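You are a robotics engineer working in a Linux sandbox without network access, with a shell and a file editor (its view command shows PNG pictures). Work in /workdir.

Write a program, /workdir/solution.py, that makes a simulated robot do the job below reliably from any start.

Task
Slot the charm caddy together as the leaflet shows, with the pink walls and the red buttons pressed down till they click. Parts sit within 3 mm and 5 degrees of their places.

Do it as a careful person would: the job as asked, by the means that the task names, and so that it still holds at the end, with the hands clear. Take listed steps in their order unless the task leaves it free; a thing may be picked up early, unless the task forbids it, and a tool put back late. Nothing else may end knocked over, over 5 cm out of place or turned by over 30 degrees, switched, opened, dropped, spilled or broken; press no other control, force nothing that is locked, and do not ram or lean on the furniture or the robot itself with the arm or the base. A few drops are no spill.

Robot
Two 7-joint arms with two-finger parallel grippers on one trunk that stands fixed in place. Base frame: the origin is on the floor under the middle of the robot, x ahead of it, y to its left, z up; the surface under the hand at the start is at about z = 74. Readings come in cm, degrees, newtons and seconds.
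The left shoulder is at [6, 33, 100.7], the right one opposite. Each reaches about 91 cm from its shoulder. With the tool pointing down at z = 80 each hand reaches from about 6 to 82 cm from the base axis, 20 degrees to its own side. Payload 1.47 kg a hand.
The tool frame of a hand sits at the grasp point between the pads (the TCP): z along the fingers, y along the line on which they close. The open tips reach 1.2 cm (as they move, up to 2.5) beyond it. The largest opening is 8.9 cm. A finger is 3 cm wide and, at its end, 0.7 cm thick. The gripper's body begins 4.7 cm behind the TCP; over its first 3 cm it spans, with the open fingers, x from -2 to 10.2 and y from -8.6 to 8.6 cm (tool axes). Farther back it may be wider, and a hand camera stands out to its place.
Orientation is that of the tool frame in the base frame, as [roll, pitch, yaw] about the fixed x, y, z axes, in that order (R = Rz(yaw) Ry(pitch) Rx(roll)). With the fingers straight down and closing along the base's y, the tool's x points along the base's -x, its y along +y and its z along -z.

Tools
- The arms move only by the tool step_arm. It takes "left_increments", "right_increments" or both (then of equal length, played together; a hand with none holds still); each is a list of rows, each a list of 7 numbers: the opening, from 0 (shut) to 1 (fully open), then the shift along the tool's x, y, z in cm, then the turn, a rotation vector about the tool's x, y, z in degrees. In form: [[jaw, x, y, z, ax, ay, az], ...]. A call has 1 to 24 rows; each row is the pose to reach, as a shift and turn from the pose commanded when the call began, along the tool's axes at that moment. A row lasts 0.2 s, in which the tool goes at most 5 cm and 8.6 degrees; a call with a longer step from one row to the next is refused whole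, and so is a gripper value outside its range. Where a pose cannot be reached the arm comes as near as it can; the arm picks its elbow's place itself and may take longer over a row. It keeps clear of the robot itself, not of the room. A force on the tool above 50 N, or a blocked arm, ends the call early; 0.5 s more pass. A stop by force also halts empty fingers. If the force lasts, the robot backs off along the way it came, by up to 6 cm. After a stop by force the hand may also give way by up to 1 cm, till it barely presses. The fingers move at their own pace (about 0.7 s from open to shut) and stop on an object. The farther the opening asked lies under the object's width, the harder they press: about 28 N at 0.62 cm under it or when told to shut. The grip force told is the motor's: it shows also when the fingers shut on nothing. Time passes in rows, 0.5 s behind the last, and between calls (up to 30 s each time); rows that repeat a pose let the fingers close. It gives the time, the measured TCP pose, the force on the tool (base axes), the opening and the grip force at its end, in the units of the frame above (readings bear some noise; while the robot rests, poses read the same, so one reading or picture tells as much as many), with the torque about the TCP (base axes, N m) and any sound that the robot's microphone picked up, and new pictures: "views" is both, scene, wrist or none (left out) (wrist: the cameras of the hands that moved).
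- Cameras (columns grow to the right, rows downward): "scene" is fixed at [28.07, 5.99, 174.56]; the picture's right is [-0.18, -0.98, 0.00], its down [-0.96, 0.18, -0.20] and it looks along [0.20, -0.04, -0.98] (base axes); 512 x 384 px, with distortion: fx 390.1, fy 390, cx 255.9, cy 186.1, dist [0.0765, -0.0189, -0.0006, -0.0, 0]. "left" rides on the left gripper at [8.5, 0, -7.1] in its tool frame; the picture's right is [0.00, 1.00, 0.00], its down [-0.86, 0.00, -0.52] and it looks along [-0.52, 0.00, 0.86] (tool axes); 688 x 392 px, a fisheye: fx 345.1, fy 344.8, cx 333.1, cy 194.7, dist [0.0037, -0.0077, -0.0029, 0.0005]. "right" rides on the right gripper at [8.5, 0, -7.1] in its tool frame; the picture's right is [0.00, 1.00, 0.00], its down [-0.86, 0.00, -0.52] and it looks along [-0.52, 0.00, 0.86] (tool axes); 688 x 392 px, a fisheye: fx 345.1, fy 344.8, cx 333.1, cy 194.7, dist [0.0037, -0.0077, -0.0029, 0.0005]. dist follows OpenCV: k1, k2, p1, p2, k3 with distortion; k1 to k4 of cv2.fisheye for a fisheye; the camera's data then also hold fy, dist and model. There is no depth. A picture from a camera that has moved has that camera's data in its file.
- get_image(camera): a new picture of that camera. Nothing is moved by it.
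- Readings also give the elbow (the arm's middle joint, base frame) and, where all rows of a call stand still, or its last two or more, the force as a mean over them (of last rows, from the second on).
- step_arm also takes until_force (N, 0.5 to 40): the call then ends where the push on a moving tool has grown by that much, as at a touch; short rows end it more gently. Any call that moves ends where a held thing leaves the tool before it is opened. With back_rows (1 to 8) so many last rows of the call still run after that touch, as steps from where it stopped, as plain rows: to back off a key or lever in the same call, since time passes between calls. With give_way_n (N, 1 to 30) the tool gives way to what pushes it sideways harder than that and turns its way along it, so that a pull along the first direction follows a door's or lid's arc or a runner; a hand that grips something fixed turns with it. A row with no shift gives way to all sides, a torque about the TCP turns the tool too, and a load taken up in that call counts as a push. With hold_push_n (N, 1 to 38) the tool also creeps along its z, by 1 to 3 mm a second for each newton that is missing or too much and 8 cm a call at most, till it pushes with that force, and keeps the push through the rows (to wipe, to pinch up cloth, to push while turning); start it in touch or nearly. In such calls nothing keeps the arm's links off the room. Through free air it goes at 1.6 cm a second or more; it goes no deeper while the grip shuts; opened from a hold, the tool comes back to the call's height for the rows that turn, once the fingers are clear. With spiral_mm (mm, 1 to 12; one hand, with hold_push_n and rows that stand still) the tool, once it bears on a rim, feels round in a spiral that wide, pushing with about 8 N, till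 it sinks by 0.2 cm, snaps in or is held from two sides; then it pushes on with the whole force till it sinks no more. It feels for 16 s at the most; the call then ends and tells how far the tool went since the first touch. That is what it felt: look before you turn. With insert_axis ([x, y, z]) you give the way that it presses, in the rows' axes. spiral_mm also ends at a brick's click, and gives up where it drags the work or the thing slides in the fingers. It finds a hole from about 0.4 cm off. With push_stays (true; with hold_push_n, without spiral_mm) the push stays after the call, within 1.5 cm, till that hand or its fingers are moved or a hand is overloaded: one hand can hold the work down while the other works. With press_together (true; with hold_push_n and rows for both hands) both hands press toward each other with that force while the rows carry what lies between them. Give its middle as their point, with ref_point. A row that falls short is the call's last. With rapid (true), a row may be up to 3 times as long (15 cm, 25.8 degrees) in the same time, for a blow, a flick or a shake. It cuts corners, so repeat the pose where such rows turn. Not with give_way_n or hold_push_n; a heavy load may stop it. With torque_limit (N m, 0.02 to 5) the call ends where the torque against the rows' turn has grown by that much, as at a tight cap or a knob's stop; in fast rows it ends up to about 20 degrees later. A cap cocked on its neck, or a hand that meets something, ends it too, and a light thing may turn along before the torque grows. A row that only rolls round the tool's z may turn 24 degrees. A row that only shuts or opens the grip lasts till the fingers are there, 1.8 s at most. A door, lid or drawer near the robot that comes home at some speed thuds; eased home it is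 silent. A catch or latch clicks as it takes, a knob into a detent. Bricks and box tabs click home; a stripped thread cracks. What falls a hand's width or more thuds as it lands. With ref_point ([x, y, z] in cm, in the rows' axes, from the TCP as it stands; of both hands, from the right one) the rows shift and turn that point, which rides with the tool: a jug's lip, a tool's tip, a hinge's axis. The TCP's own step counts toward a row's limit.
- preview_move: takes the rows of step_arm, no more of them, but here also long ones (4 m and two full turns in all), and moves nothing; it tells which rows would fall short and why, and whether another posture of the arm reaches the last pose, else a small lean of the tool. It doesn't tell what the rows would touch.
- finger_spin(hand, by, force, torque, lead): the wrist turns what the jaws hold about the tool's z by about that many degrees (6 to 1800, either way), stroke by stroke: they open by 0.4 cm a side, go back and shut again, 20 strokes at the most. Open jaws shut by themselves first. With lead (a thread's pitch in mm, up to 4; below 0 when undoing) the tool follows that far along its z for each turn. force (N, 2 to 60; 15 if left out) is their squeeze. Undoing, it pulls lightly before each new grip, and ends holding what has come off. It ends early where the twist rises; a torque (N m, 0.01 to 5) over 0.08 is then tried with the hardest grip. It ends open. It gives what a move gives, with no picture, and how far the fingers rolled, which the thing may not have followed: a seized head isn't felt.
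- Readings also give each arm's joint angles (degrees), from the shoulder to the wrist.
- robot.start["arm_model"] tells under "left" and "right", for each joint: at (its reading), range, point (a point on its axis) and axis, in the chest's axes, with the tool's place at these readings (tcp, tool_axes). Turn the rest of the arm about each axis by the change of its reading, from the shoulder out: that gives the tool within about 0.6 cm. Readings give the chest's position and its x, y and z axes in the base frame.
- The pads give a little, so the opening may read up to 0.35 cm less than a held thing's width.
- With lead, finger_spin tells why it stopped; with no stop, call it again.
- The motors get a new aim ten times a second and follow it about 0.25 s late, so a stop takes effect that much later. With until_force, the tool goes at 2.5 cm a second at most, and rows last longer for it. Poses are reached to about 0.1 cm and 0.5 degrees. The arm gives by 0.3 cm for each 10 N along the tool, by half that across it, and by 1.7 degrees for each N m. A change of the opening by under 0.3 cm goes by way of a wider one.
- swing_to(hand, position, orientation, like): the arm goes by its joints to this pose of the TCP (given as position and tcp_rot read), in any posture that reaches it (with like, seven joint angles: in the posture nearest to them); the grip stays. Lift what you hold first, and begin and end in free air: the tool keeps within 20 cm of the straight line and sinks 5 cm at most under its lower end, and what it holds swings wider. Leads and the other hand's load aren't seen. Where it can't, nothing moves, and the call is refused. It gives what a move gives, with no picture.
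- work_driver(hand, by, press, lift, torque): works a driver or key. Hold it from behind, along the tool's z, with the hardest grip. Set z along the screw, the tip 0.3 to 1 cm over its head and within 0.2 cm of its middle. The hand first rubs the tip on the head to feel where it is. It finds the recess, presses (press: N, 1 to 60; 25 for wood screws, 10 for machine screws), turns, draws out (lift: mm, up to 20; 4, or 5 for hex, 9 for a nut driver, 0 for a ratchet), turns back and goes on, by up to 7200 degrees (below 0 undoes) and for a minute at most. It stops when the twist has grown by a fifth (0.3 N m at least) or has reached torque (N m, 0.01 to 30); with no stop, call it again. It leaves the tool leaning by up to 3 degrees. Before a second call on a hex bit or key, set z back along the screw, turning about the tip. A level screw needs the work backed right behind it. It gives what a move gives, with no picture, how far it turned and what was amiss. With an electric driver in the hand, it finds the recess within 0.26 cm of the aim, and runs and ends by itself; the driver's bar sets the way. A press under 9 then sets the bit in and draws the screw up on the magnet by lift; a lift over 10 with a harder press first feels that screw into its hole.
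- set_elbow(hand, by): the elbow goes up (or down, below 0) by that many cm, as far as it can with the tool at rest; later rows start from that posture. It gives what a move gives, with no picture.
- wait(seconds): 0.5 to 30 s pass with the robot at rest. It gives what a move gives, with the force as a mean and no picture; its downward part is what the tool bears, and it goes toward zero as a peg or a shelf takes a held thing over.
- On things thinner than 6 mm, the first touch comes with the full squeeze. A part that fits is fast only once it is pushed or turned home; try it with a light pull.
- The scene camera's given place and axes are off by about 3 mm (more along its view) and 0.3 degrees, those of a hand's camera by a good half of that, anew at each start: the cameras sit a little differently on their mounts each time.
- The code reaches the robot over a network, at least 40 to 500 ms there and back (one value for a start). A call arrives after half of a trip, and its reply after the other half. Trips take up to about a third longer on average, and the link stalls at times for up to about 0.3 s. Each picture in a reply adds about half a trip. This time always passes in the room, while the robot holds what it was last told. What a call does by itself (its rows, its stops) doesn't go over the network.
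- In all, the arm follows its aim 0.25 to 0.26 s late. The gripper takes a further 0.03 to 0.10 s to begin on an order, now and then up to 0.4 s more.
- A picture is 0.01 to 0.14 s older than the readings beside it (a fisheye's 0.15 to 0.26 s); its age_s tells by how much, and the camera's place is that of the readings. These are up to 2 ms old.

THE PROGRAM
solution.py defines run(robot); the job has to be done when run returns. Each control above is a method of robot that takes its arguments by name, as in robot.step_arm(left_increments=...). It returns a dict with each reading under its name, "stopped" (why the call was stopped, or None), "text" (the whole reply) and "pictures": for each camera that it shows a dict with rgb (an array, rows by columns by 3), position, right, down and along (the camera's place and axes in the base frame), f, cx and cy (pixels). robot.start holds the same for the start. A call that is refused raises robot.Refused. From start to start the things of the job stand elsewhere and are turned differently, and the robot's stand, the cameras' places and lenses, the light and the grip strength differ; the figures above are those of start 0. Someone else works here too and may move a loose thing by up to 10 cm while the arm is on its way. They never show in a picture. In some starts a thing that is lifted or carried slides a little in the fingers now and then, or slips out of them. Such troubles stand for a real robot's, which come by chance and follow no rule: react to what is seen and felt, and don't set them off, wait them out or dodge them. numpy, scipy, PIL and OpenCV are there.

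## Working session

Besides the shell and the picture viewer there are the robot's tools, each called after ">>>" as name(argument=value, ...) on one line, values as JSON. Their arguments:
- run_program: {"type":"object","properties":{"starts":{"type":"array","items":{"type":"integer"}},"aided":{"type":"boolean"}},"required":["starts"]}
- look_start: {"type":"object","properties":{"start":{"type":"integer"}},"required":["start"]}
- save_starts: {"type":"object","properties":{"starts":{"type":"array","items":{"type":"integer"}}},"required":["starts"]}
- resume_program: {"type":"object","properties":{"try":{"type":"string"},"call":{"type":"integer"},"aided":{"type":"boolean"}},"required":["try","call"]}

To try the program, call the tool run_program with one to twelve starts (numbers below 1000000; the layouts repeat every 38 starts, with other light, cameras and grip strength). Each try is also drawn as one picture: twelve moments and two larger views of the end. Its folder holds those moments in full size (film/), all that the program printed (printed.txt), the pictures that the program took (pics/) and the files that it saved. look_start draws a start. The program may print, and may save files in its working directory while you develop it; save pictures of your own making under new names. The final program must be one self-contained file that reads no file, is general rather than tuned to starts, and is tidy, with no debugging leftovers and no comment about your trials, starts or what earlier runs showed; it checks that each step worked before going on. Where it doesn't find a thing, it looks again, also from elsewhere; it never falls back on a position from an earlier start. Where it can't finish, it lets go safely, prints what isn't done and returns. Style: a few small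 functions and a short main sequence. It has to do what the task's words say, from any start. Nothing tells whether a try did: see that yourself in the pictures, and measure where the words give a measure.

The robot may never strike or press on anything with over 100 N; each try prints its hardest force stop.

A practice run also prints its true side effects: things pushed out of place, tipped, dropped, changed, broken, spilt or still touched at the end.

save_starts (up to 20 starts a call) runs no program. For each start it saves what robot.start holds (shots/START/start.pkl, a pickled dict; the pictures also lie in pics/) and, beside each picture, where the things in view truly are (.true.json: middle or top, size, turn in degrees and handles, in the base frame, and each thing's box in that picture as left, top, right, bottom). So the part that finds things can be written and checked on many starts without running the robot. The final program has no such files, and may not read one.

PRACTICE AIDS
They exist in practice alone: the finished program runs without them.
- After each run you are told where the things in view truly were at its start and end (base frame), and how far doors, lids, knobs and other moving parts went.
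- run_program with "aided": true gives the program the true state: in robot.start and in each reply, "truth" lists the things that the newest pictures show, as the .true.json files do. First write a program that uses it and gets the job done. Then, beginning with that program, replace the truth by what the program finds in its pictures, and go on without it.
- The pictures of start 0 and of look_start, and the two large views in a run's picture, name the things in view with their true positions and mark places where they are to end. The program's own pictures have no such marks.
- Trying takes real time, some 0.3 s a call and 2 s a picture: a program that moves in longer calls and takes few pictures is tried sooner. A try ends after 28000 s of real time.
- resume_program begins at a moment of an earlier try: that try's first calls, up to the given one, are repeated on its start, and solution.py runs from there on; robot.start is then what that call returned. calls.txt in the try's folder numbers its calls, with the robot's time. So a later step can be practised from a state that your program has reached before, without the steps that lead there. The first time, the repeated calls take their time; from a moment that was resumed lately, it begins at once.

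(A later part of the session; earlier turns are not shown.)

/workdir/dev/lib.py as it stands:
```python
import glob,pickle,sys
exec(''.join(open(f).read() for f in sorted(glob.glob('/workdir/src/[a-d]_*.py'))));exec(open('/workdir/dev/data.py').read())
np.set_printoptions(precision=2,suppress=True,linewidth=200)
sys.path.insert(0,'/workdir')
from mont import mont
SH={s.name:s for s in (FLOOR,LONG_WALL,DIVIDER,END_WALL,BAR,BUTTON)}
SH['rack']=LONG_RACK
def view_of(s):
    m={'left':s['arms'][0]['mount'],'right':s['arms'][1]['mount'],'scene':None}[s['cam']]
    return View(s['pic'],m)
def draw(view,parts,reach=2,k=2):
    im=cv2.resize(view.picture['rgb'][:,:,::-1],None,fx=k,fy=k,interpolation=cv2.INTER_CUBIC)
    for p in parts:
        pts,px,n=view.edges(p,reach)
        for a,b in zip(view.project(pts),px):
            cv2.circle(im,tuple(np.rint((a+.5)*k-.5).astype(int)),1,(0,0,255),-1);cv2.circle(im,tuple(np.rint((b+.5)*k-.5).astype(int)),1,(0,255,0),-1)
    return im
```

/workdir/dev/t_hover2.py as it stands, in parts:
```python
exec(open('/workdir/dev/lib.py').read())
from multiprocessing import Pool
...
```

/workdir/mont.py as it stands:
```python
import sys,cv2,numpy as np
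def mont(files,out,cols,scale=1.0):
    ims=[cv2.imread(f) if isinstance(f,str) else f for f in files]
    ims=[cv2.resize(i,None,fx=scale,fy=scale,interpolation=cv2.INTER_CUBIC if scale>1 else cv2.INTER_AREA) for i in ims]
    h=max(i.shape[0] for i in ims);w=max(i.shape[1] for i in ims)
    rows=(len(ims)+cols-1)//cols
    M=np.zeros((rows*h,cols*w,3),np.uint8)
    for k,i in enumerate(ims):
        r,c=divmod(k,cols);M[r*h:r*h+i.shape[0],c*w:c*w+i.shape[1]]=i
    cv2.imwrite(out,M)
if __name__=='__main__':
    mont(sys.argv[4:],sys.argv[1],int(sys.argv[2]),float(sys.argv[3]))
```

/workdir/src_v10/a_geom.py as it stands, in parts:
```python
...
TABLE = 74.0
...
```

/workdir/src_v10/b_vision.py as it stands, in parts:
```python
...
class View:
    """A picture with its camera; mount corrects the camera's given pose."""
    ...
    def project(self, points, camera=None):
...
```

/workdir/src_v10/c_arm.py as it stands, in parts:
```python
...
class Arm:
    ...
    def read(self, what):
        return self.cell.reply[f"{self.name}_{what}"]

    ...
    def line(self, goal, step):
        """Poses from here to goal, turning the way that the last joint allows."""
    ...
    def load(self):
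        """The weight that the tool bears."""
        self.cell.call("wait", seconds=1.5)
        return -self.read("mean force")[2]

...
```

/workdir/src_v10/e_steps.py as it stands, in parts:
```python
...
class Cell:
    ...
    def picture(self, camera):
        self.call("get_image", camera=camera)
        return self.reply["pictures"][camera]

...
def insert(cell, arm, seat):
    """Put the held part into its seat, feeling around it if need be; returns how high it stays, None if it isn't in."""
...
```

>>> run_program(starts=[152,155,158,161,164,167,170,173,177,180,183,186])

```text
start 152: the program ran to its end; ended at 613 s after 286 calls; force stops 0; side effects: none; picture: runs/031_start152/film.png
truly, at the start (base frame, cm): caddy floor middle [63.8, 2.7, 74.5], turned 169.0 degrees; divider middle [55.3, -14.6, 77.7], turned -93.0 degrees; end wall middle [55.0, -19.6, 81.3], turned -93.0 degrees; end wall middle [55.6, -9.6, 81.3], turned -93.0 degrees; handle bar middle [39.8, 1.0, 74.5], turned -72.0 degrees; long wall middle [60.6, 28.9, 78.1], turned -84.0 degrees; long wall middle [65.6, 29.4, 78.1], turned -84.0 degrees; locking button middle [70.2, 15.9, 74.7], turned 99.0 degrees; locking button middle [59.1, 15.4, 74.7], turned -84.0 degrees; slotted block middle [63.1, 29.1, 75.5], turned -84.0 degrees; slotted block middle [55.3, -14.6, 75.5], turned -3.0 degrees; address label middle [57.3, 50.5, 81.5], turned -90.0 degrees; label feeder middle [61.1, 50.5, 77.7], turned -90.0 degrees; flower head middle [62.2, -40.5, 74.6], turned -28.0 degrees; flower head middle [53.2, -48.9, 74.6], turned 3.0 degrees
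truly, at the end (base frame, cm): caddy floor middle [63.9, 2.6, 74.5], turned 170.0 degrees; divider middle [63.9, 2.6, 77.5], turned 170.0 degrees; end wall middle [56.8, 3.8, 81.1], turned -10.0 degrees; end wall middle [71.0, 1.3, 81.1], turned -10.0 degrees; handle bar middle [63.8, 2.6, 86.0], turned -10.0 degrees; long wall middle [64.6, 6.5, 77.1], turned 170.0 degrees; long wall middle [63.2, -1.4, 77.1], turned 170.0 degrees; locking button middle [56.7, 3.9, 87.2], turned 90.0 degrees; locking button middle [70.9, 1.3, 87.2], turned -64.0 degrees; address label middle [57.3, 50.5, 81.5], turned -90.0 degrees; flower head middle [53.2, -48.9, 74.6], turned 3.0 degrees; flower head middle [53.2, -57.6, 74.6], turned -59.0 degrees; label feeder middle [61.1, 50.5, 77.7], turned -90.0 degrees; flower head middle [62.2, -40.5, 74.6], turned -28.0 degrees; flower head middle [62.1, -49.2, 74.6], turned -90.0 degrees; slotted block middle [63.1, 29.1, 75.5], turned -84.0 degrees

start 155: the program ran to its end; ended at 545 s after 245 calls; force stops 0; side effects: none; picture: runs/031_start155/film.png
truly, at the start (base frame, cm): caddy floor middle [61.2, 1.8, 74.5], turned 96.0 degrees; divider middle [48.4, -18.5, 77.7], turned -77.0 degrees; end wall middle [49.5, -23.4, 81.3], turned -77.0 degrees; end wall middle [47.2, -13.7, 81.3], turned -77.0 degrees; handle bar middle [42.1, 23.4, 74.5], turned 108.0 degrees; long wall middle [56.5, 29.2, 78.1], turned -124.0 degrees; long wall middle [60.7, 26.4, 78.1], turned -124.0 degrees; locking button middle [49.1, 2.9, 74.7], turned -22.0 degrees; locking button middle [45.3, -5.4, 74.7], turned 34.0 degrees; slotted block middle [48.4, -18.5, 75.5], turned 13.0 degrees; slotted block middle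 [58.6, 27.8, 75.5], turned -124.0 degrees; address label middle [57.3, 45.5, 81.5], turned -90.0 degrees; label feeder middle [61.1, 45.5, 77.7], turned -90.0 degrees
truly, at the end (base frame, cm): caddy floor middle [61.6, 1.3, 74.5], turned 96.0 degrees; divider middle [61.5, 1.2, 77.5], turned 96.0 degrees; end wall middle [60.9, 8.4, 81.1], turned -84.0 degrees; end wall middle [62.3, -5.9, 81.1], turned -84.0 degrees; handle bar middle [61.6, 1.3, 86.0], turned 96.0 degrees; long wall middle [57.6, 0.9, 77.1], turned -85.0 degrees; long wall middle [65.6, 1.7, 77.1], turned -84.0 degrees; locking button middle [62.3, -5.9, 87.2], turned -45.0 degrees; locking button middle [60.9, 8.4, 87.2], turned 70.0 degrees; address label middle [57.3, 45.5, 81.5], turned -90.0 degrees; flower head middle [53.2, -53.9, 74.6], turned 3.0 degrees; label feeder middle [61.1, 45.5, 77.7], turned -90.0 degrees; slotted block middle [48.4, -18.6, 75.5], turned 13.0 degrees; slotted block middle [58.6, 27.8, 75.5], turned -124.0 degrees; blue tape gun middle [54.9, 60.4, 76.9], turned 10.0 degrees; flower head middle [53.2, -62.6, 74.6], turned -59.0 degrees

start 158: the program ran to its end; ended at 692 s after 334 calls; force stops 0; side effects: none; picture: runs/031_start158/film.png
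truly, at the start (base frame, cm): caddy floor middle [58.7, 10.5, 74.5], turned -7.0 degrees; divider middle [53.5, -10.6, 77.7], turned -52.0 degrees; end wall middle [56.6, -14.6, 81.3], turned -52.0 degrees; end wall middle [50.4, -6.7, 81.3], turned -52.0 degrees; handle bar middle [46.1, 34.6, 74.5], turned 40.0 degrees; long wall middle [60.9, 29.9, 78.1], turned -79.0 degrees; long wall middle [65.8, 30.9, 78.1], turned -79.0 degrees; locking button middle [71.6, -4.2, 74.7], turned -158.0 degrees; locking button middle [41.8, 3.6, 74.7], turned -141.0 degrees; slotted block middle [53.5, -10.6, 75.5], turned 38.0 degrees; address label middle [57.3, 50.5, 81.5], turned -90.0 degrees; slotted block middle [63.4, 30.4, 75.5], turned -79.0 degrees; label feeder middle [61.1, 50.5, 77.7], turned -90.0 degrees
truly, at the end (base frame, cm): caddy floor middle [58.3, 10.9, 74.5], turned -6.0 degrees; divider middle [58.3, 10.9, 77.5], turned -6.0 degrees; end wall middle [51.2, 11.7, 81.1], turned -6.0 degrees; end wall middle [65.5, 10.1, 81.1], turned -6.0 degrees; handle bar middle [58.3, 10.9, 86.0], turned -6.0 degrees; long wall middle [58.7, 14.9, 77.1], turned -6.0 degrees; long wall middle [57.9, 6.9, 77.1], turned 174.0 degrees; locking button middle [51.2, 11.7, 87.2], turned -134.0 degrees; locking button middle [65.5, 10.1, 87.2], turned 28.0 degrees; address label middle [57.3, 50.5, 81.5], turned -90.0 degrees; flower head middle [53.2, -49.0, 74.6], turned 3.0 degrees; flower head middle [53.1, -57.7, 74.6], turned -59.0 degrees; label feeder middle [61.1, 50.5, 77.7], turned -90.0 degrees; flower head middle [62.2, -40.6, 74.6], turned -28.0 degrees; flower head middle [62.0, -49.2, 74.6], turned -90.0 degrees; slotted block middle [63.5, 30.4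, 75.5], turned -79.0 degrees

start 161: the program ran to its end; ended at 521 s after 249 calls; force stops 0; side effects: none; picture: runs/031_start161/film.png
truly, at the start (base frame, cm): caddy floor middle [60.2, 4.8, 74.5], turned -61.0 degrees; divider middle [65.5, -15.1, 77.7], turned -93.0 degrees; end wall middle [65.3, -20.1, 81.3], turned -93.0 degrees; end wall middle [65.8, -10.1, 81.3], turned -93.0 degrees; handle bar middle [64.5, 19.3, 74.5], turned 0.0 degrees; long wall middle [58.3, 30.5, 78.1], turned -107.0 degrees; long wall middle [63.1, 29.1, 78.1], turned -107.0 degrees; locking button middle [46.1, 5.1, 74.7], turned 29.0 degrees; locking button middle [46.7, -17.3, 74.7], turned -144.0 degrees; slotted block middle [65.5, -15.1, 75.5], turned -3.0 degrees; slotted block middle [60.7, 29.8, 75.5], turned -107.0 degrees; address label middle [62.3, 50.5, 81.5], turned -90.0 degrees; flower head middle [67.2, -40.5, 74.6], turned -28.0 degrees
truly, at the end (base frame, cm): caddy floor middle [57.0, 5.0, 74.5], turned -61.0 degrees; divider middle [57.0, 5.0, 77.5], turned -61.0 degrees; end wall middle [53.5, 11.4, 81.1], turned -61.0 degrees; end wall middle [60.4, -1.3, 81.1], turned -61.0 degrees; handle bar middle [56.9, 5.1, 86.0], turned -61.0 degrees; long wall middle [53.5, 3.1, 77.1], turned -61.0 degrees; long wall middle [60.5, 7.0, 77.1], turned -61.0 degrees; locking button middle [60.4, -1.2, 87.2], turned 27.0 degrees; locking button middle [53.4, 11.5, 87.2], turned -145.0 degrees; address label middle [62.3, 50.5, 81.5], turned -90.0 degrees; flower head middle [58.2, -48.9, 74.6], turned 3.0 degrees; flower head middle [58.2, -57.6, 74.6], turned -59.0 degrees; slotted block middle [60.8, 29.8, 75.5],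 turned -107.0 degrees; label feeder middle [66.1, 50.5, 77.7], turned -90.0 degrees

start 164: the program ran to its end; ended at 562 s after 249 calls; force stops 0; side effects: none; picture: runs/031_start164/film.png
truly, at the start (base frame, cm): caddy floor middle [64.0, 12.0, 74.5], turned -90.0 degrees; divider middle [70.4, -8.7, 77.7], turned -63.0 degrees; end wall middle [72.7, -13.2, 81.3], turned -63.0 degrees; end wall middle [68.1, -4.3, 81.3], turned -63.0 degrees; handle bar middle [54.6, 28.6, 74.5], turned -20.0 degrees; long wall middle [69.0, 32.4, 78.1], turned -87.0 degrees; long wall middle [74.0, 32.7, 78.1], turned -87.0 degrees; locking button middle [47.2, 14.0, 74.7], turned -28.0 degrees; locking button middle [75.9, 13.8, 74.7], turned 105.0 degrees; address label middle [62.3, 55.5, 81.5], turned -90.0 degrees; slotted block middle [70.4, -8.7, 75.5], turned 27.0 degrees; slotted block middle [71.5, 32.5, 75.5], turned -87.0 degrees; label feeder middle [66.1, 55.5, 77.7], turned -90.0 degrees; flower head middle [67.2, -35.6, 74.6], turned -28.0 degrees; flower head middle [58.2, -44.0, 74.6], turned 3.0 degrees; flower head middle [67.0, -44.2, 74.6], turned -90.0 degrees
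truly, at the end (base frame, cm): caddy floor middle [54.2, 3.0, 74.5], turned -117.0 degrees; divider middle [54.2, 3.0, 77.5], turned -117.0 degrees; end wall middle [51.0, -3.4, 81.1], turned -117.0 degrees; end wall middle [57.5, 9.4, 81.1], turned -117.0 degrees; handle bar middle [54.2, 3.0, 86.0], turned -117.0 degrees; long wall middle [57.8, 1.2, 77.1], turned -117.0 degrees; long wall middle [50.7, 4.8, 77.1], turned -117.0 degrees; locking button middle [57.5, 9.4, 87.2], turned -25.0 degrees; locking button middle [51.0, -3.4, 87.2], turned 108.0 degrees; flower head middle [58.2, -44.0, 74.6], turned 3.0 degrees; address label middle [62.3, 55.5, 81.5], turned -90.0 degrees; flower head middle [58.1, -52.7, 74.6], turned -59.0 degrees; label feeder middle [66.1, 55.5, 77.7], turned -90.0 degrees

start 167: the program ran to its end; ended at 684 s after 294 calls; force stops 0; side effects: none; picture: runs/031_start167/film.png
truly, at the start (base frame, cm): caddy floor middle [63.5, 8.1, 74.5], turned 120.0 degrees; divider middle [69.1, -12.4, 77.7], turned -100.0 degrees; end wall middle [68.2, -17.3, 81.3], turned -100.0 degrees; end wall middle [70.0, -7.5, 81.3], turned -100.0 degrees; handle bar middle [47.6, 33.0, 74.5], turned 114.0 degrees; long wall middle [60.1, 30.7, 78.1], turned -80.0 degrees; long wall middle [65.0, 31.6, 78.1], turned -80.0 degrees; locking button middle [43.6, -3.7, 74.7], turned 117.0 degrees; locking button middle [80.3, -20.3, 74.7], turned 66.0 degrees; flower head middle [58.1, -57.7, 74.6], turned -59.0 degrees; flower head middle [58.2, -49.0, 74.6], turned 3.0 degrees; flower head middle [67.2, -57.3, 74.6], turned 34.0 degrees; flower head middle [67.0, -49.2, 74.6], turned -90.0 degrees; leaf collar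 middle [76.0, -65.0, 74.7], turned -78.0 degrees; leaf collar middle [76.0, -54.0, 74.7], turned -92.0 degrees; flower head middle [67.2, -40.6, 74.6], turned -28.0 degrees
truly, at the end (base frame, cm): caddy floor middle [64.1, 8.1, 74.5], turned 121.0 degrees; divider middle [64.0, 8.1, 77.5], turned -59.0 degrees; end wall middle [60.3, 14.3, 81.1], turned -59.0 degrees; end wall middle [67.8, 2.0, 81.1], turned -59.0 degrees; handle bar middle [64.1, 8.1, 86.0], turned 121.0 degrees; long wall middle [67.5, 10.2, 77.1], turned -59.0 degrees; long wall middle [60.6, 6.1, 77.1], turned -59.0 degrees; locking button middle [67.8, 2.0, 87.2], turned 94.0 degrees; locking button middle [60.3, 14.3, 87.2], turned 97.0 degrees; address label middle [62.3, 50.5, 81.5], turned -90.0 degrees; flower head middle [58.2, -49.0, 74.6], turned 3.0 degrees; flower head middle [58.1, -57.7, 74.6], turned -59.0 degrees; slotted block middle [62.5, 31.2, 75.5], turned -80.0 degrees; label feeder middle [66.1, 50.5, 77.7], turned -90.0 degrees

start 170: the program ran to its end; ended at 641 s after 261 calls; force stops 0; side effects: none; picture: runs/031_start170/film.png
truly, at the start (base frame, cm): caddy floor middle [56.4, 12.1, 74.5], turned 18.0 degrees; divider middle [50.3, -10.9, 77.7], turned -99.0 degrees; end wall middle [49.5, -15.8, 81.3], turned -99.0 degrees; end wall middle [51.0, -6.0, 81.3], turned -99.0 degrees; handle bar middle [38.9, 13.8, 74.5], turned -111.0 degrees; long wall middle [52.0, 33.0, 78.1], turned -101.0 degrees; long wall middle [56.9, 32.0, 78.1], turned -101.0 degrees; locking button middle [61.6, -20.5, 74.7], turned -7.0 degrees; locking button middle [39.3, -2.3, 74.7], turned 34.0 degrees; slotted block middle [50.3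, -10.9, 75.5], turned -9.0 degrees; slotted block middle [54.4, 32.5, 75.5], turned -101.0 degrees; address label middle [57.3, 50.5, 81.5], turned -90.0 degrees
truly, at the end (base frame, cm): caddy floor middle [55.8, 7.4, 74.5], turned -27.0 degrees; divider middle [55.8, 7.4, 77.5], turned -27.0 degrees; end wall middle [49.4, 10.7, 81.1], turned -27.0 degrees; end wall middle [62.2, 4.2, 81.1], turned -27.0 degrees; handle bar middle [55.8, 7.4, 86.0], turned -27.0 degrees; long wall middle [53.9, 3.9, 77.1], turned 153.0 degrees; long wall middle [57.6, 11.0, 77.1], turned 153.0 degrees; locking button middle [49.4, 10.7, 87.2], turned 25.0 degrees; locking button middle [62.2, 4.2, 87.2], turned 37.0 degrees; address label middle [57.3, 50.5, 81.5], turned -90.0 degrees; flower head middle [53.2, -49.0, 74.6], turned 3.0 degrees; slotted block middle [54.5, 32.5, 75.5], turned -101.0 degrees; flower head middle [53.1, -57.7, 74.6], turned -59.0 degrees; label feeder middle [61.1, 50.5, 77.7], turned -90.0 degrees; flower head middle [62.2, -40.6, 74.6], turned -28.0 degrees; flower head middle [62.0, -49.2, 74.6], turned -90.0 degrees

start 173: the program ran to its end; ended at 573 s after 275 calls; force stops 0; side effects: none; picture: runs/031_start173/film.png
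truly, at the start (base frame, cm): caddy floor middle [55.0, -4.2, 74.5], turned 94.0 degrees; divider middle [57.9, -23.6, 77.7], turned -85.0 degrees; end wall middle [58.3, -28.6, 81.3], turned -85.0 degrees; end wall middle [57.5, -18.6, 81.3], turned -85.0 degrees; handle bar middle [41.0, 14.8, 74.5], turned 31.0 degrees; long wall middle [59.1, 16.8, 78.1], turned -62.0 degrees; long wall middle [63.5, 19.2, 78.1], turned -62.0 degrees; locking button middle [66.4, -12.0, 74.7], turned 29.0 degrees; locking button middle [44.0, -8.1, 74.7], turned 145.0 degrees; slotted block middle [61.3, 18.0, 75.5], turned -62.0 degrees; address label middle [57.3, 40.5, 81.5], turned -90.0 degrees; label feeder middle [61.1, 40.5, 77.7], turned -90.0 degrees; slotted block middle [57.9, -23.6, 75.5], turned 5.0 degrees
truly, at the end (base frame, cm): caddy floor middle [55.1, -4.1, 74.5], turned 94.0 degrees; divider middle [55.1, -4.2, 77.5], turned -86.0 degrees; end wall middle [54.5, 3.1, 81.1], turned -85.0 degrees; end wall middle [55.6, -11.3, 81.1], turned -85.0 degrees; handle bar middle [55.1, -4.1, 86.0], turned 94.0 degrees; long wall middle [59.1, -3.8, 77.1], turned -85.0 degrees; long wall middle [51.1, -4.4, 77.1], turned -86.0 degrees; locking button middle [54.5, 3.1, 87.2], turned 33.0 degrees; locking button middle [55.6, -11.3, 87.2], turned 150.0 degrees; address label middle [57.3, 40.5, 81.5], turned -90.0 degrees; label feeder middle [61.1, 40.5, 77.7], turned -90.0 degrees; blue tape gun middle [54.9, 55.4, 76.9], turned 10.0 degrees; flower head middle [53.2, -58.9, 74.6], turned 3.0 degrees; slotted block middle [57.9, -23.6, 75.5], turned 4.0 degrees; flower head middle [62.2, -50.5, 74.6], turned -28.0 degrees; flower head middle [53.2, -67.6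, 74.6], turned -59.0 degrees
truly, parts that move: brown carton right bottom flap turns from 90 (shut) to 0 (open) degrees: -0 at the start, -0 to -0 on the way, -0 at the end

start 177: the program ran to its end; ended at 536 s after 277 calls; force stops 0; side effects: none; picture: runs/031_start177/film.png
truly, at the start (base frame, cm): caddy floor middle [65.1, 14.0, 74.5], turned 2.0 degrees; divider middle [66.4, -6.4, 77.7], turned -106.0 degrees; end wall middle [65.0, -11.2, 81.3], turned -106.0 degrees; end wall middle [67.8, -1.6, 81.3], turned -106.0 degrees; handle bar middle [48.1, 37.0, 74.5], turned -34.0 degrees; long wall middle [65.2, 37.7, 78.1], turned -108.0 degrees; long wall middle [69.9, 36.1, 78.1], turned -108.0 degrees; locking button middle [48.1, 21.2, 74.7], turned -102.0 degrees; locking button middle [55.1, -12.2, 74.7], turned 112.0 degrees; slotted block middle [66.4, -6.4, 75.5], turned -16.0 degrees; flower head middle [67.2, -35.6, 74.6], turned -28.0 degrees; flower head middle [58.2, -44.0, 74.6], turned 3.0 degrees; slotted block middle [67.6, 36.9, 75.5], turned -108.0 degrees
truly, at the end (base frame, cm): caddy floor middle [53.6, 4.4, 74.5], turned 75.0 degrees; divider middle [53.6, 4.4, 77.5], turned -105.0 degrees; end wall middle [51.8, -2.6, 81.1], turned -105.0 degrees; end wall middle [55.4, 11.3, 81.1], turned -105.0 degrees; handle bar middle [53.6, 4.4, 86.0], turned -104.0 degrees; long wall middle [57.5, 3.3, 77.1], turned -105.0 degrees; long wall middle [49.7, 5.4, 77.1], turned -104.0 degrees; locking button middle [51.8, -2.6, 87.2], turned -147.0 degrees; locking button middle [55.4, 11.3, 87.2], turned 157.0 degrees; flower head middle [58.2, -44.0, 74.6], turned 3.0 degrees; address label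 middle [62.3, 55.5, 81.5], turned -90.0 degrees; flower head middle [58.1, -52.7, 74.6], turned -59.0 degrees; label feeder middle [66.1, 55.5, 77.7], turned -90.0 degrees

start 180: the program ran to its end; ended at 512 s after 255 calls; force stops 0; side effects: none; picture: runs/031_start180/film.png
truly, at the start (base frame, cm): caddy floor middle [64.7, 16.6, 74.5], turned 118.0 degrees; divider middle [65.1, -8.8, 77.7], turned -52.0 degrees; end wall middle [68.2, -12.7, 81.3], turned -52.0 degrees; end wall middle [62.1, -4.8, 81.3], turned -52.0 degrees; handle bar middle [47.9, 31.3, 74.5], turned 62.0 degrees; long wall middle [58.3, 38.6, 78.1], turned -84.0 degrees; long wall middle [63.3, 39.1, 78.1], turned -84.0 degrees; locking button middle [49.6, -7.8, 74.7], turned 59.0 degrees; locking button middle [44.8, 15.3, 74.7], turned 67.0 degrees; slotted block middle [65.1, -8.8, 75.5], turned 38.0 degrees; slotted block middle [60.8, 38.9, 75.5], turned -84.0 degrees; address label middle [57.3, 55.5, 81.5], turned -90.0 degrees; label feeder middle [61.1, 55.5, 77.7], turned -90.0 degrees; flower head middle [62.2, -35.5, 74.6], turned -28.0 degrees; leaflet middle [86.8, 5.0, 87.3], turned -87.0 degrees
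truly, at the end (base frame, cm): caddy floor middle [57.5, 12.4, 74.5], turned 117.0 degrees; divider middle [57.5, 12.4, 77.5], turned -63.0 degrees; end wall middle [54.1, 18.8, 81.1], turned -63.0 degrees; end wall middle [60.8, 6.0, 81.1], turned -63.0 degrees; handle bar middle [57.4, 12.4, 86.0], turned 117.0 degrees; long wall middle [61.0, 14.3, 77.1], turned -63.0 degrees; long wall middle [53.9, 10.6, 77.1], turned -63.0 degrees; locking button middle [54.1, 18.8, 87.2], turned 88.0 degrees; locking button middle [60.8, 6.0, 87.2], turned 64.0 degrees; flower head middle [53.2, -43.9, 74.6], turned 3.0 degrees; address label middle [57.3, 55.5, 81.5], turned -90.0 degrees; flower head middle [53.2, -52.6, 74.6], turned -59.0 degrees; slotted block middle [60.8, 38.9, 75.5], turned -84.0 degrees; label feeder middle [61.1, 55.5, 77.7], turned -90.0 degrees; flower head middle [62.1, -44.2, 74.6], turned -90.0 degrees; flower head middle [62.2, -35.5, 74.6], turned -28.0 degrees

start 183: the program ran to its end; ended at 1184 s after 497 calls; force stops 0; side effects: none; picture: runs/031_start183/film.png
truly, at the start (base frame, cm): caddy floor middle [65.8, -3.5, 74.5], turned -13.0 degrees; divider middle [72.9, -22.5, 77.7], turned -128.0 degrees; end wall middle [69.9, -26.4, 81.3], turned -128.0 degrees; end wall middle [76.0, -18.5, 81.3], turned -128.0 degrees; handle bar middle [62.6, 23.9, 74.5], turned 70.0 degrees; long wall middle [73.2, 17.4, 78.1], turned -108.0 degrees; long wall middle [77.9, 15.9, 78.1], turned -108.0 degrees; locking button middle [62.5, 9.0, 74.7], turned 48.0 degrees; locking button middle [52.8, -15.1, 74.7], turned 119.0 degrees; address label middle [72.3, 35.5, 81.5], turned -90.0 degrees; slotted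 block middle [75.6, 16.7, 75.5], turned -108.0 degrees
truly, at the end (base frame, cm): caddy floor middle [53.1, -0.2, 74.5], turned -19.0 degrees; divider middle [53.2, -0.2, 77.5], turned -19.0 degrees; end wall middle [46.4, 2.1, 81.1], turned -19.0 degrees; end wall middle [60.0, -2.5, 81.1], turned 161.0 degrees; handle bar middle [53.2, -0.1, 86.0], turned -19.0 degrees; long wall middle [54.4, 3.6, 77.1], turned 161.0 degrees; long wall middle [51.8, -4.0, 77.1], turned 161.0 degrees; locking button middle [60.0, -2.5, 87.2], turned 89.0 degrees; locking button middle [46.4, 2.1, 87.2], turned 140.0 degrees
truly, parts that move: brown carton right bottom flap turns from 90 (shut) to 0 (open) degrees: -0 at the start, -0 to -0 on the way, -0 at the end

start 186: the program ran to its end; ended at 656 s after 282 calls; force stops 0; side effects: none; picture: runs/031_start186/film.png
truly, at the start (base frame, cm): caddy floor middle [60.1, 13.5, 74.5], turned 161.0 degrees; divider middle [57.1, -6.0, 77.7], turned -79.0 degrees; end wall middle [58.0, -10.9, 81.3], turned -79.0 degrees; end wall middle [56.1, -1.1, 81.3], turned -79.0 degrees; handle bar middle [51.1, 41.7, 74.5], turned 91.0 degrees; long wall middle [59.8, 34.6, 78.1], turned -58.0 degrees; long wall middle [64.0, 37.3, 78.1], turned -58.0 degrees; locking button middle [43.3, 7.9, 74.7], turned 78.0 degrees; locking button middle [47.0, -4.5, 74.7], turned 85.0 degrees; slotted block middle [57.1, -6.0, 75.5], turned 11.0 degrees; address label middle [62.3, 55.5, 81.5], turned -90.0 degrees; slotted block middle [61.9, 35.9, 75.5], turned -58.0 degrees; label feeder middle [66.1, 55.5, 77.7], turned -90.0 degrees; blue tape gun middle [59.9, 70.4, 76.9], turned 10.0 degrees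; flower head middle [67.2, -35.5, 74.6], turned -28.0 degrees
truly, at the end (base frame, cm): caddy floor middle [54.1, 14.5, 74.5], turned 161.0 degrees; divider middle [54.2, 14.5, 77.5], turned -19.0 degrees; end wall middle [47.4, 16.8, 81.1], turned -19.0 degrees; end wall middle [61.0, 12.2, 81.1], turned -19.0 degrees; handle bar middle [54.2, 14.5, 86.0], turned -19.0 degrees; long wall middle [55.4, 18.3, 77.1], turned -19.0 degrees; long wall middle [52.8, 10.7, 77.1], turned -19.0 degrees; locking button middle [61.0, 12.2, 87.2], turned 88.0 degrees; locking button middle [47.4, 16.8, 87.2], turned 66.0 degrees; flower head middle [58.2, -43.9, 74.6], turned 3.0 degrees; address label middle [62.3, 55.5, 81.5], turned -90.0 degrees; flower head middle [58.2, -52.6, 74.6], turned -59.0 degrees; slotted block middle [61.9, 35.9, 75.5], turned -58.0 degrees; label feeder middle [66.1, 55.5, 77.7], turned -90.0 degrees
```

```bash
cd /workdir && ls runs/031_start183 runs/031_start183/film | head -40; for r in runs/031_*; do echo "$r: $(cat $r/printed.txt | head -3)"; done; cat dev/pz.py; python3 dev/pz.py runs/031_* | cut -c1-900; head -5 runs/031_start183/calls.txt
```

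```text
runs/031_start183:
calls.txt
film
film.png
pics
printed.txt
solution.py

runs/031_start183/film:
00_0s.png
01_42s.png
02_83s.png
03_123s.png
04_184s.png
05_274s.png
06_387s.png
07_535s.png
08_739s.png
09_867s.png
10_1020s.png
11_1184s.png
runs/031_start152: 
runs/031_start155: 
runs/031_start158: 
runs/031_start161: 
runs/031_start164: 
runs/031_start167: 
runs/031_start170: 
runs/031_start173: 
runs/031_start177: 
runs/031_start180: 
runs/031_start183: 
runs/031_start186: 
import glob,json,re,os,sys
for r in sys.argv[1:]:
    fs=[f for f in sorted(glob.glob(r+'/pics/*.json')) if 'true' not in f]
    out=[]
    for f in fs:
        j=json.load(open(f)); b=os.path.basename(f)
        out.append('%s%s%.0f'%(b[:3]+':' if len(sys.argv)==2 else '',b.split('_')[1][0],j['position'][2]))
    print(r,len(fs),' '.join(out))
runs/031_start152 78 l107 r110 s176 l115 r115 s176 r105 r98 r98 l105 l98 l94 l97 l92 r100 l93 r100 l89 r100 l97 l92 r100 l93 r100 l89 r100 l102 l96 r100 l101 r100 l98 r100 r104 r99 l101 r104 l101 r101 l101 r101 r96 l101 r102 l101 r98 l101 r102 l101 r98 l101 l93 l88 l105 l105 l105 l98 l98 l98 r100 l102 r100 l98 r100 l100 l89 r100 l103 r100 l100 r100 l98 l88 r100 l102 r100 l98 r100
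runs/031_start155 67 l116 r113 s176 l115 r115 s176 r105 r94 r95 l105 l94 l94 l97 l92 r100 l93 r100 l89 r100 l97 l92 r100 l93 r100 l89 r100 r98 l100 r93 l101 r90 l101 r101 r96 l100 r102 l100 r98 l100 r101 r96 l100 r102 l101 r98 l101 l93 l88 r101 l102 r101 l98 r101 r98 r88 l101 r102 l101 r98 l101 l98 l88 r100 l102 r100 l98 r100
runs/031_start158 88 l111 r111 s140 l115 r115 s140 r105 r94 r98 l105 l94 l94 l97 l92 r100 l93 r100 l89 r100 l97 l92 r100 l93 r100 l89 r100 l102 l95 r100 l101 r100 l98 r100 l101 l96 r100 l102 r100 l99 r100 l102 r100 l98 r100 l102 r100 l98 r100 r101 r96 l100 r102 l100 r99 l100 l93 l88 l105 l105 l105 l93 l93 l93 r100 l102 r100 l98 r100 l98 l88 l105 l105 l105 r93 r94 r94 r100 l102 r100 l98 r100 r95 r89 l100 r103 l100 r100 l100
runs/031_start161 70 l113 r109 s171 l115 r115 s171 l93 l91 r105 r94 r94 l99 l98 l105 l97 l92 r100 l93 r100 l89 r100 l97 l92 r101 l92 r101 l89 r101 l102 l96 r100 l101 r100 l98 r100 r101 r96 l100 r102 l100 r98 l100 r101 r96 l100 r102 l100 r98 l100 l93 l88 r100 l102 r100 l98 r100 l98 l88 r100 l102 r100 l98 r100 r93 r88 l101 r102 l101 r98 l101
runs/031_start164 70 l111 r107 s170 l115 r115 s170 l93 l91 r105 r94 r94 l105 l98 l98 l98 l92 r100 l93 r100 l89 r100 l98 l92 r101 l92 r101 l89 r101 r102 r95 l100 r101 l100 r97 l100 r101 r96 l101 r102 l101 r98 l101 r103 r98 l100 r103 l100 r102 l100 l98 l88 r100 l102 r100 l98 r100 l98 l88 r100 l102 r100 l98 r100 l98 l86 r100 l101 r100 l97 r100
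runs/031_start167 82 l114 r106 s190 l115 r115 s190 r105 r94 r95 l105 l94 l98 l98 l92 r101 l92 r101 l89 r101 l92 r101 l89 r101 l97 l92 r100 l93 r100 l89 r100 l102 l95 r100 l101 r100 l98 r100 r102 r98 l101 r103 l101 r100 l101 r103 r98 l101 r104 l101 r100 l101 l93 l88 r101 l102 r101 l98 r101 r95 r89 r93 l115 r115 s190 r95 r89 l101 r103 l101 r100 l101 r103 l101 r100 l101 r101 r90 l101 r105 l101 r101 l101
runs/031_start170 74 l116 r114 s174 l115 r115 s174 l93 l90 l90 s174 l98 l89 r105 r98 r98 l97 l97 l105 l97 l92 r100 l92 r100 l89 r100 l96 l92 r100 l93 r100 l89 r100 l102 l96 r101 l101 r101 l98 r101 r101 r96 l100 r102 l100 r98 l100 r101 r96 l101 r102 l101 r98 l101 l93 l88 r100 l102 r100 l98 r100 r93 r88 l101 r102 l101 r98 l101 r99 r88 l100 r102 l100 r98 l100
runs/031_start173 78 l108 r116 s176 l115 r115 s176 r105 r94 r98 l105 l94 l98 l99 l92 r101 l92 r101 l89 r101 l97 l92 r100 l93 r100 r100 s176 l115 r115 s176 r101 l110 r100 l93 r100 l89 r100 l102 l96 r100 l101 r100 l98 r100 r101 r96 l100 r102 l100 r99 l100 r101 r96 l100 r102 l100 r99 l100 l93 l88 r100 l102 r101 l98 r101 r96 r87 l101 r102 l101 r98 l101 r98 r88 l101 r102 l101 r98 l101
runs/031_start177 78 l114 r108 s168 l115 r115 s168 l96 l91 r105 r94 r94 l98 l98 l105 l97 l92 r100 l93 r100 l89 r100 l93 r100 l89 r100 l98 l92 r101 l93 r101 l89 r101 r102 r95 l100 r101 l100 r97 l100 r101 r95 l101 r100 l101 r97 l101 r101 r96 l100 r102 l100 r98 l100 r102 l100 r98 l100 l98 l88 r100 l102 r100 l98 r100 r93 r88 l101 r102 l101 r98 l101 l96 l88 r100 l102 r100 l98 r100
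runs/031_start180 70 l113 r110 s174 l115 r115 s174 l93 l90 r105 r94 r94 l105 l94 l96 l97 l92 r100 l93 r100 l90 r100 l96 l92 r100 l92 r100 l89 r100 r102 r95 l100 r101 l100 r97 l100 r101 r96 l101 r102 l101 r98 l101 r103 r97 l101 r103 l101 r100 l101 l93 l88 r100 l102 r100 l98 r100 l98 l88 r100 l102 r100 l98 r100 l99 l88 r100 l102 r100 l98 r100
runs/031_start183 110 l113 r114 s150 l115 r115 s150 l100 l98 r93 r90 r90 s150 r94 r94 r105 l105 l94 l94 l96 l92 r100 l93 r100 l89 r100 l96 l92 l105 l105 l105 l96 l96 l96 r100 l92 r100 l90 r100 r102 r95 l100 r101 l100 r98 l100 r102 l100 r98 l100 r102 l100 r98 l100 r102 l100 r98 l100 r102 l101 r98 r105 r105 r105 r98 r96 r94 l100 r99 l100 r96 l100 r101 r94 l100 r101 l100 r97 l100 r100 l100 r97 l100 r101 r96 l100 r102 l100 r98 l100 l93 l88 r100 l102 r100 l98 r100 l98 l88 r100 l102 r100 l98 r100 r93 r88 l100 r102 l100 r98 l100
runs/031_start186 80 l111 r109 s174 l115 r115 s174 l93 l91 r105 r94 r98 l98 l99 l105 l97 l92 r100 l93 r100 l89 r100 l105 l105 l105 l95 l95 l95 l97 l92 r100 l92 r100 l89 r100 l93 r100 l90 r100 l102 l96 r101 l101 r101 l98 r101 l101 l96 r100 l102 r100 l99 r100 r101 r96 l100 r102 l100 r99 l100 l93 l88 r100 l102 r100 l98 r100 l98 l88 r100 l102 r100 l98 r100 r93 r88 l100 r102 l100 r98 l100
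1 2.8 s step_arm
2 4.7 s set_elbow
3 6.8 s step_arm
4 7.3 s get_image
5 11.1 s step_arm
```

View /workdir/runs/031_start183/film.png

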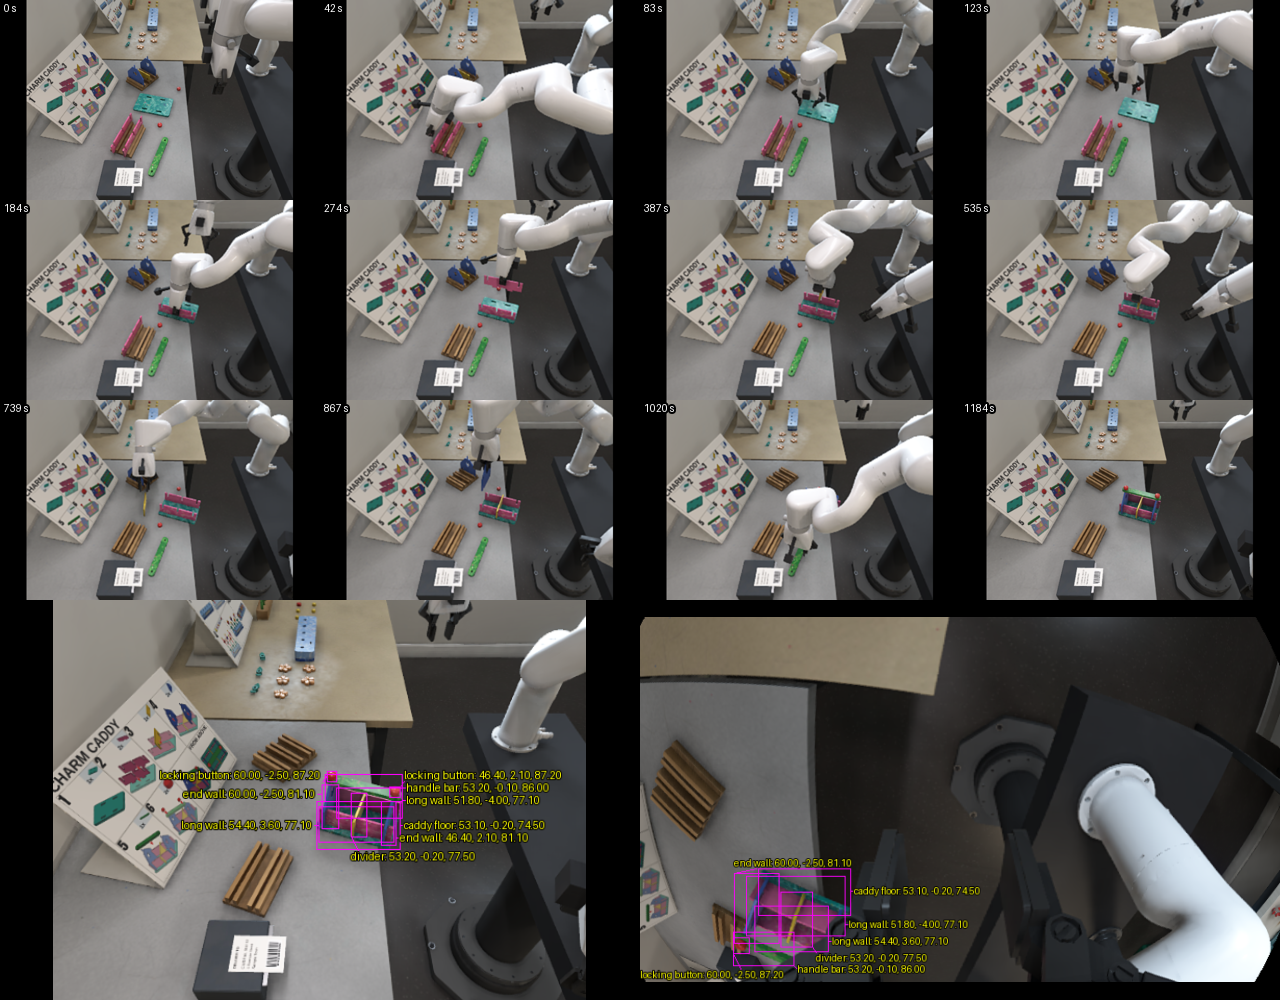

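```bash
cd /workdir && python3 - <<'E'
import cv2,glob
fs=sorted(glob.glob('runs/031_start183/film/*.png'))
print([cv2.imread(f).shape for f in fs][:2])
import sys; sys.path.insert(0,'.')
from mont import mont
mont([cv2.imread(fs[i]) for i in (0,3,7,11)],'v/a.png',2,1.2)
E
ls runs/031_start183/pics | head -20; ls shots | head -50 | tr '\n' ' '; cat dev/data.py
```

```text
[(400, 640, 3), (400, 640, 3)]
000_left.json
000_left.png
000_right.json
000_right.png
000_scene.json
000_scene.png
005_left.json
005_left.png
010_right.json
010_right.png
013_scene.json
013_scene.png
016_left.json
016_left.png
024_left.json
024_left.png
030_right.json
030_right.png
040_right.json
040_right.png
0 1 10 11 12 13 14 15 16 17 18 19 2 20 21 22 23 24 25 26 27 28 29 3 30 31 32 33 34 35 36 37 4 5 6 7 8 9 import glob,json,pickle,sys
sys.path.insert(0,'/workdir')
from mont import mont
NAMES={'caddy floor':FLOOR,'long wall':LONG_WALL,'divider':DIVIDER,'end wall':END_WALL,'handle bar':BAR,'locking button':BUTTON}
def true_parts(T):
    out=[]
    for t in T:
        s=NAMES.get(t['name'])
        if s is None: continue
        yaw=t['yaw']+(90 if s in(DIVIDER,END_WALL) else 0)
        out.append(Part(s,pose(np.array(t['centre'])-s.middle,yaw)))
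    return out
def samples(cams=('scene','left','right')):
    for s in range(38):
        st=pickle.load(open(f'/workdir/shots/{s}/start.pkl','rb'))
        T={}
        for c in ('scene','left','right'):
            for x in json.load(open(f'/workdir/shots/{s}/pics/000_{c}.true.json'))['things']: T[(x['name'],tuple(x['centre']))]=x
        for c in cams: yield f's{s}{c}',st['pictures'][c],list(T.values())
    for d in sorted(glob.glob('/workdir/runs/00[89]_*')):
        S=pickle.load(open(d+'/shots.pkl','rb'));T={}
        for x in S:
            for t in x['truth']: T[(t['name'],tuple(t['centre']))]=t
        for x in S:
            if x['cam'] in cams: yield d.split('_')[-1]+x['cam'],x['pic'],list(T.values())
```

View /workdir/v/a.png

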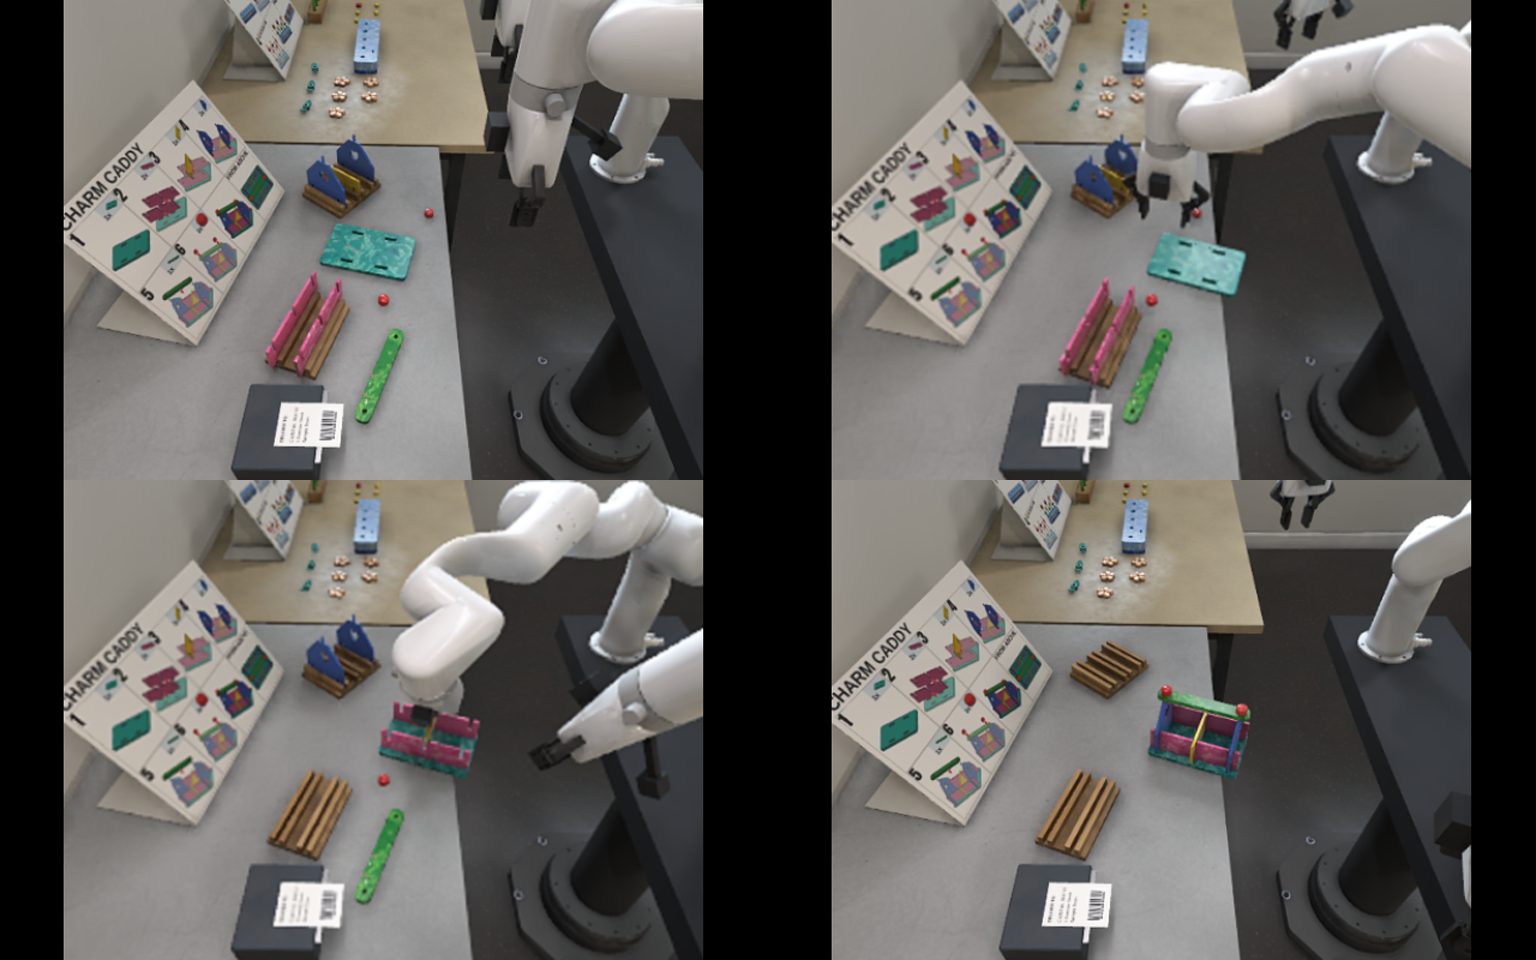

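```bash
cd /workdir && cat > dev/t_edge.py <<'E'
exec(open('/workdir/dev/lib.py').read())
import types
ims=[]
for s in range(38):
    st=pickle.load(open(f'/workdir/shots/{s}/start.pkl','rb'))
    v=View(st['pictures']['scene'])
    X,Y=np.meshgrid(np.arange(20,90,0.5),np.arange(-50,60,0.5),indexing='ij')
    px=v.project(np.dstack([X,Y,0*X+TABLE])).astype(np.float32)
    im=cv2.remap(v.picture['rgb'][:,:,::-1].copy(),px,None,cv2.INTER_LINEAR)[::-1,::-1].copy()
    for x in (30,40,50): cv2.line(im,(0,int((90-x)*2)-1),(12,int((90-x)*2)-1),(0,255,255),1)
    cv2.putText(im,str(s),(2,14),0,0.5,(0,0,255),2)
    ims.append(im)
mont(ims,'/workdir/v/a.png',7,1.0)
E
python3 dev/t_edge.py
```

```text
(no output)
```

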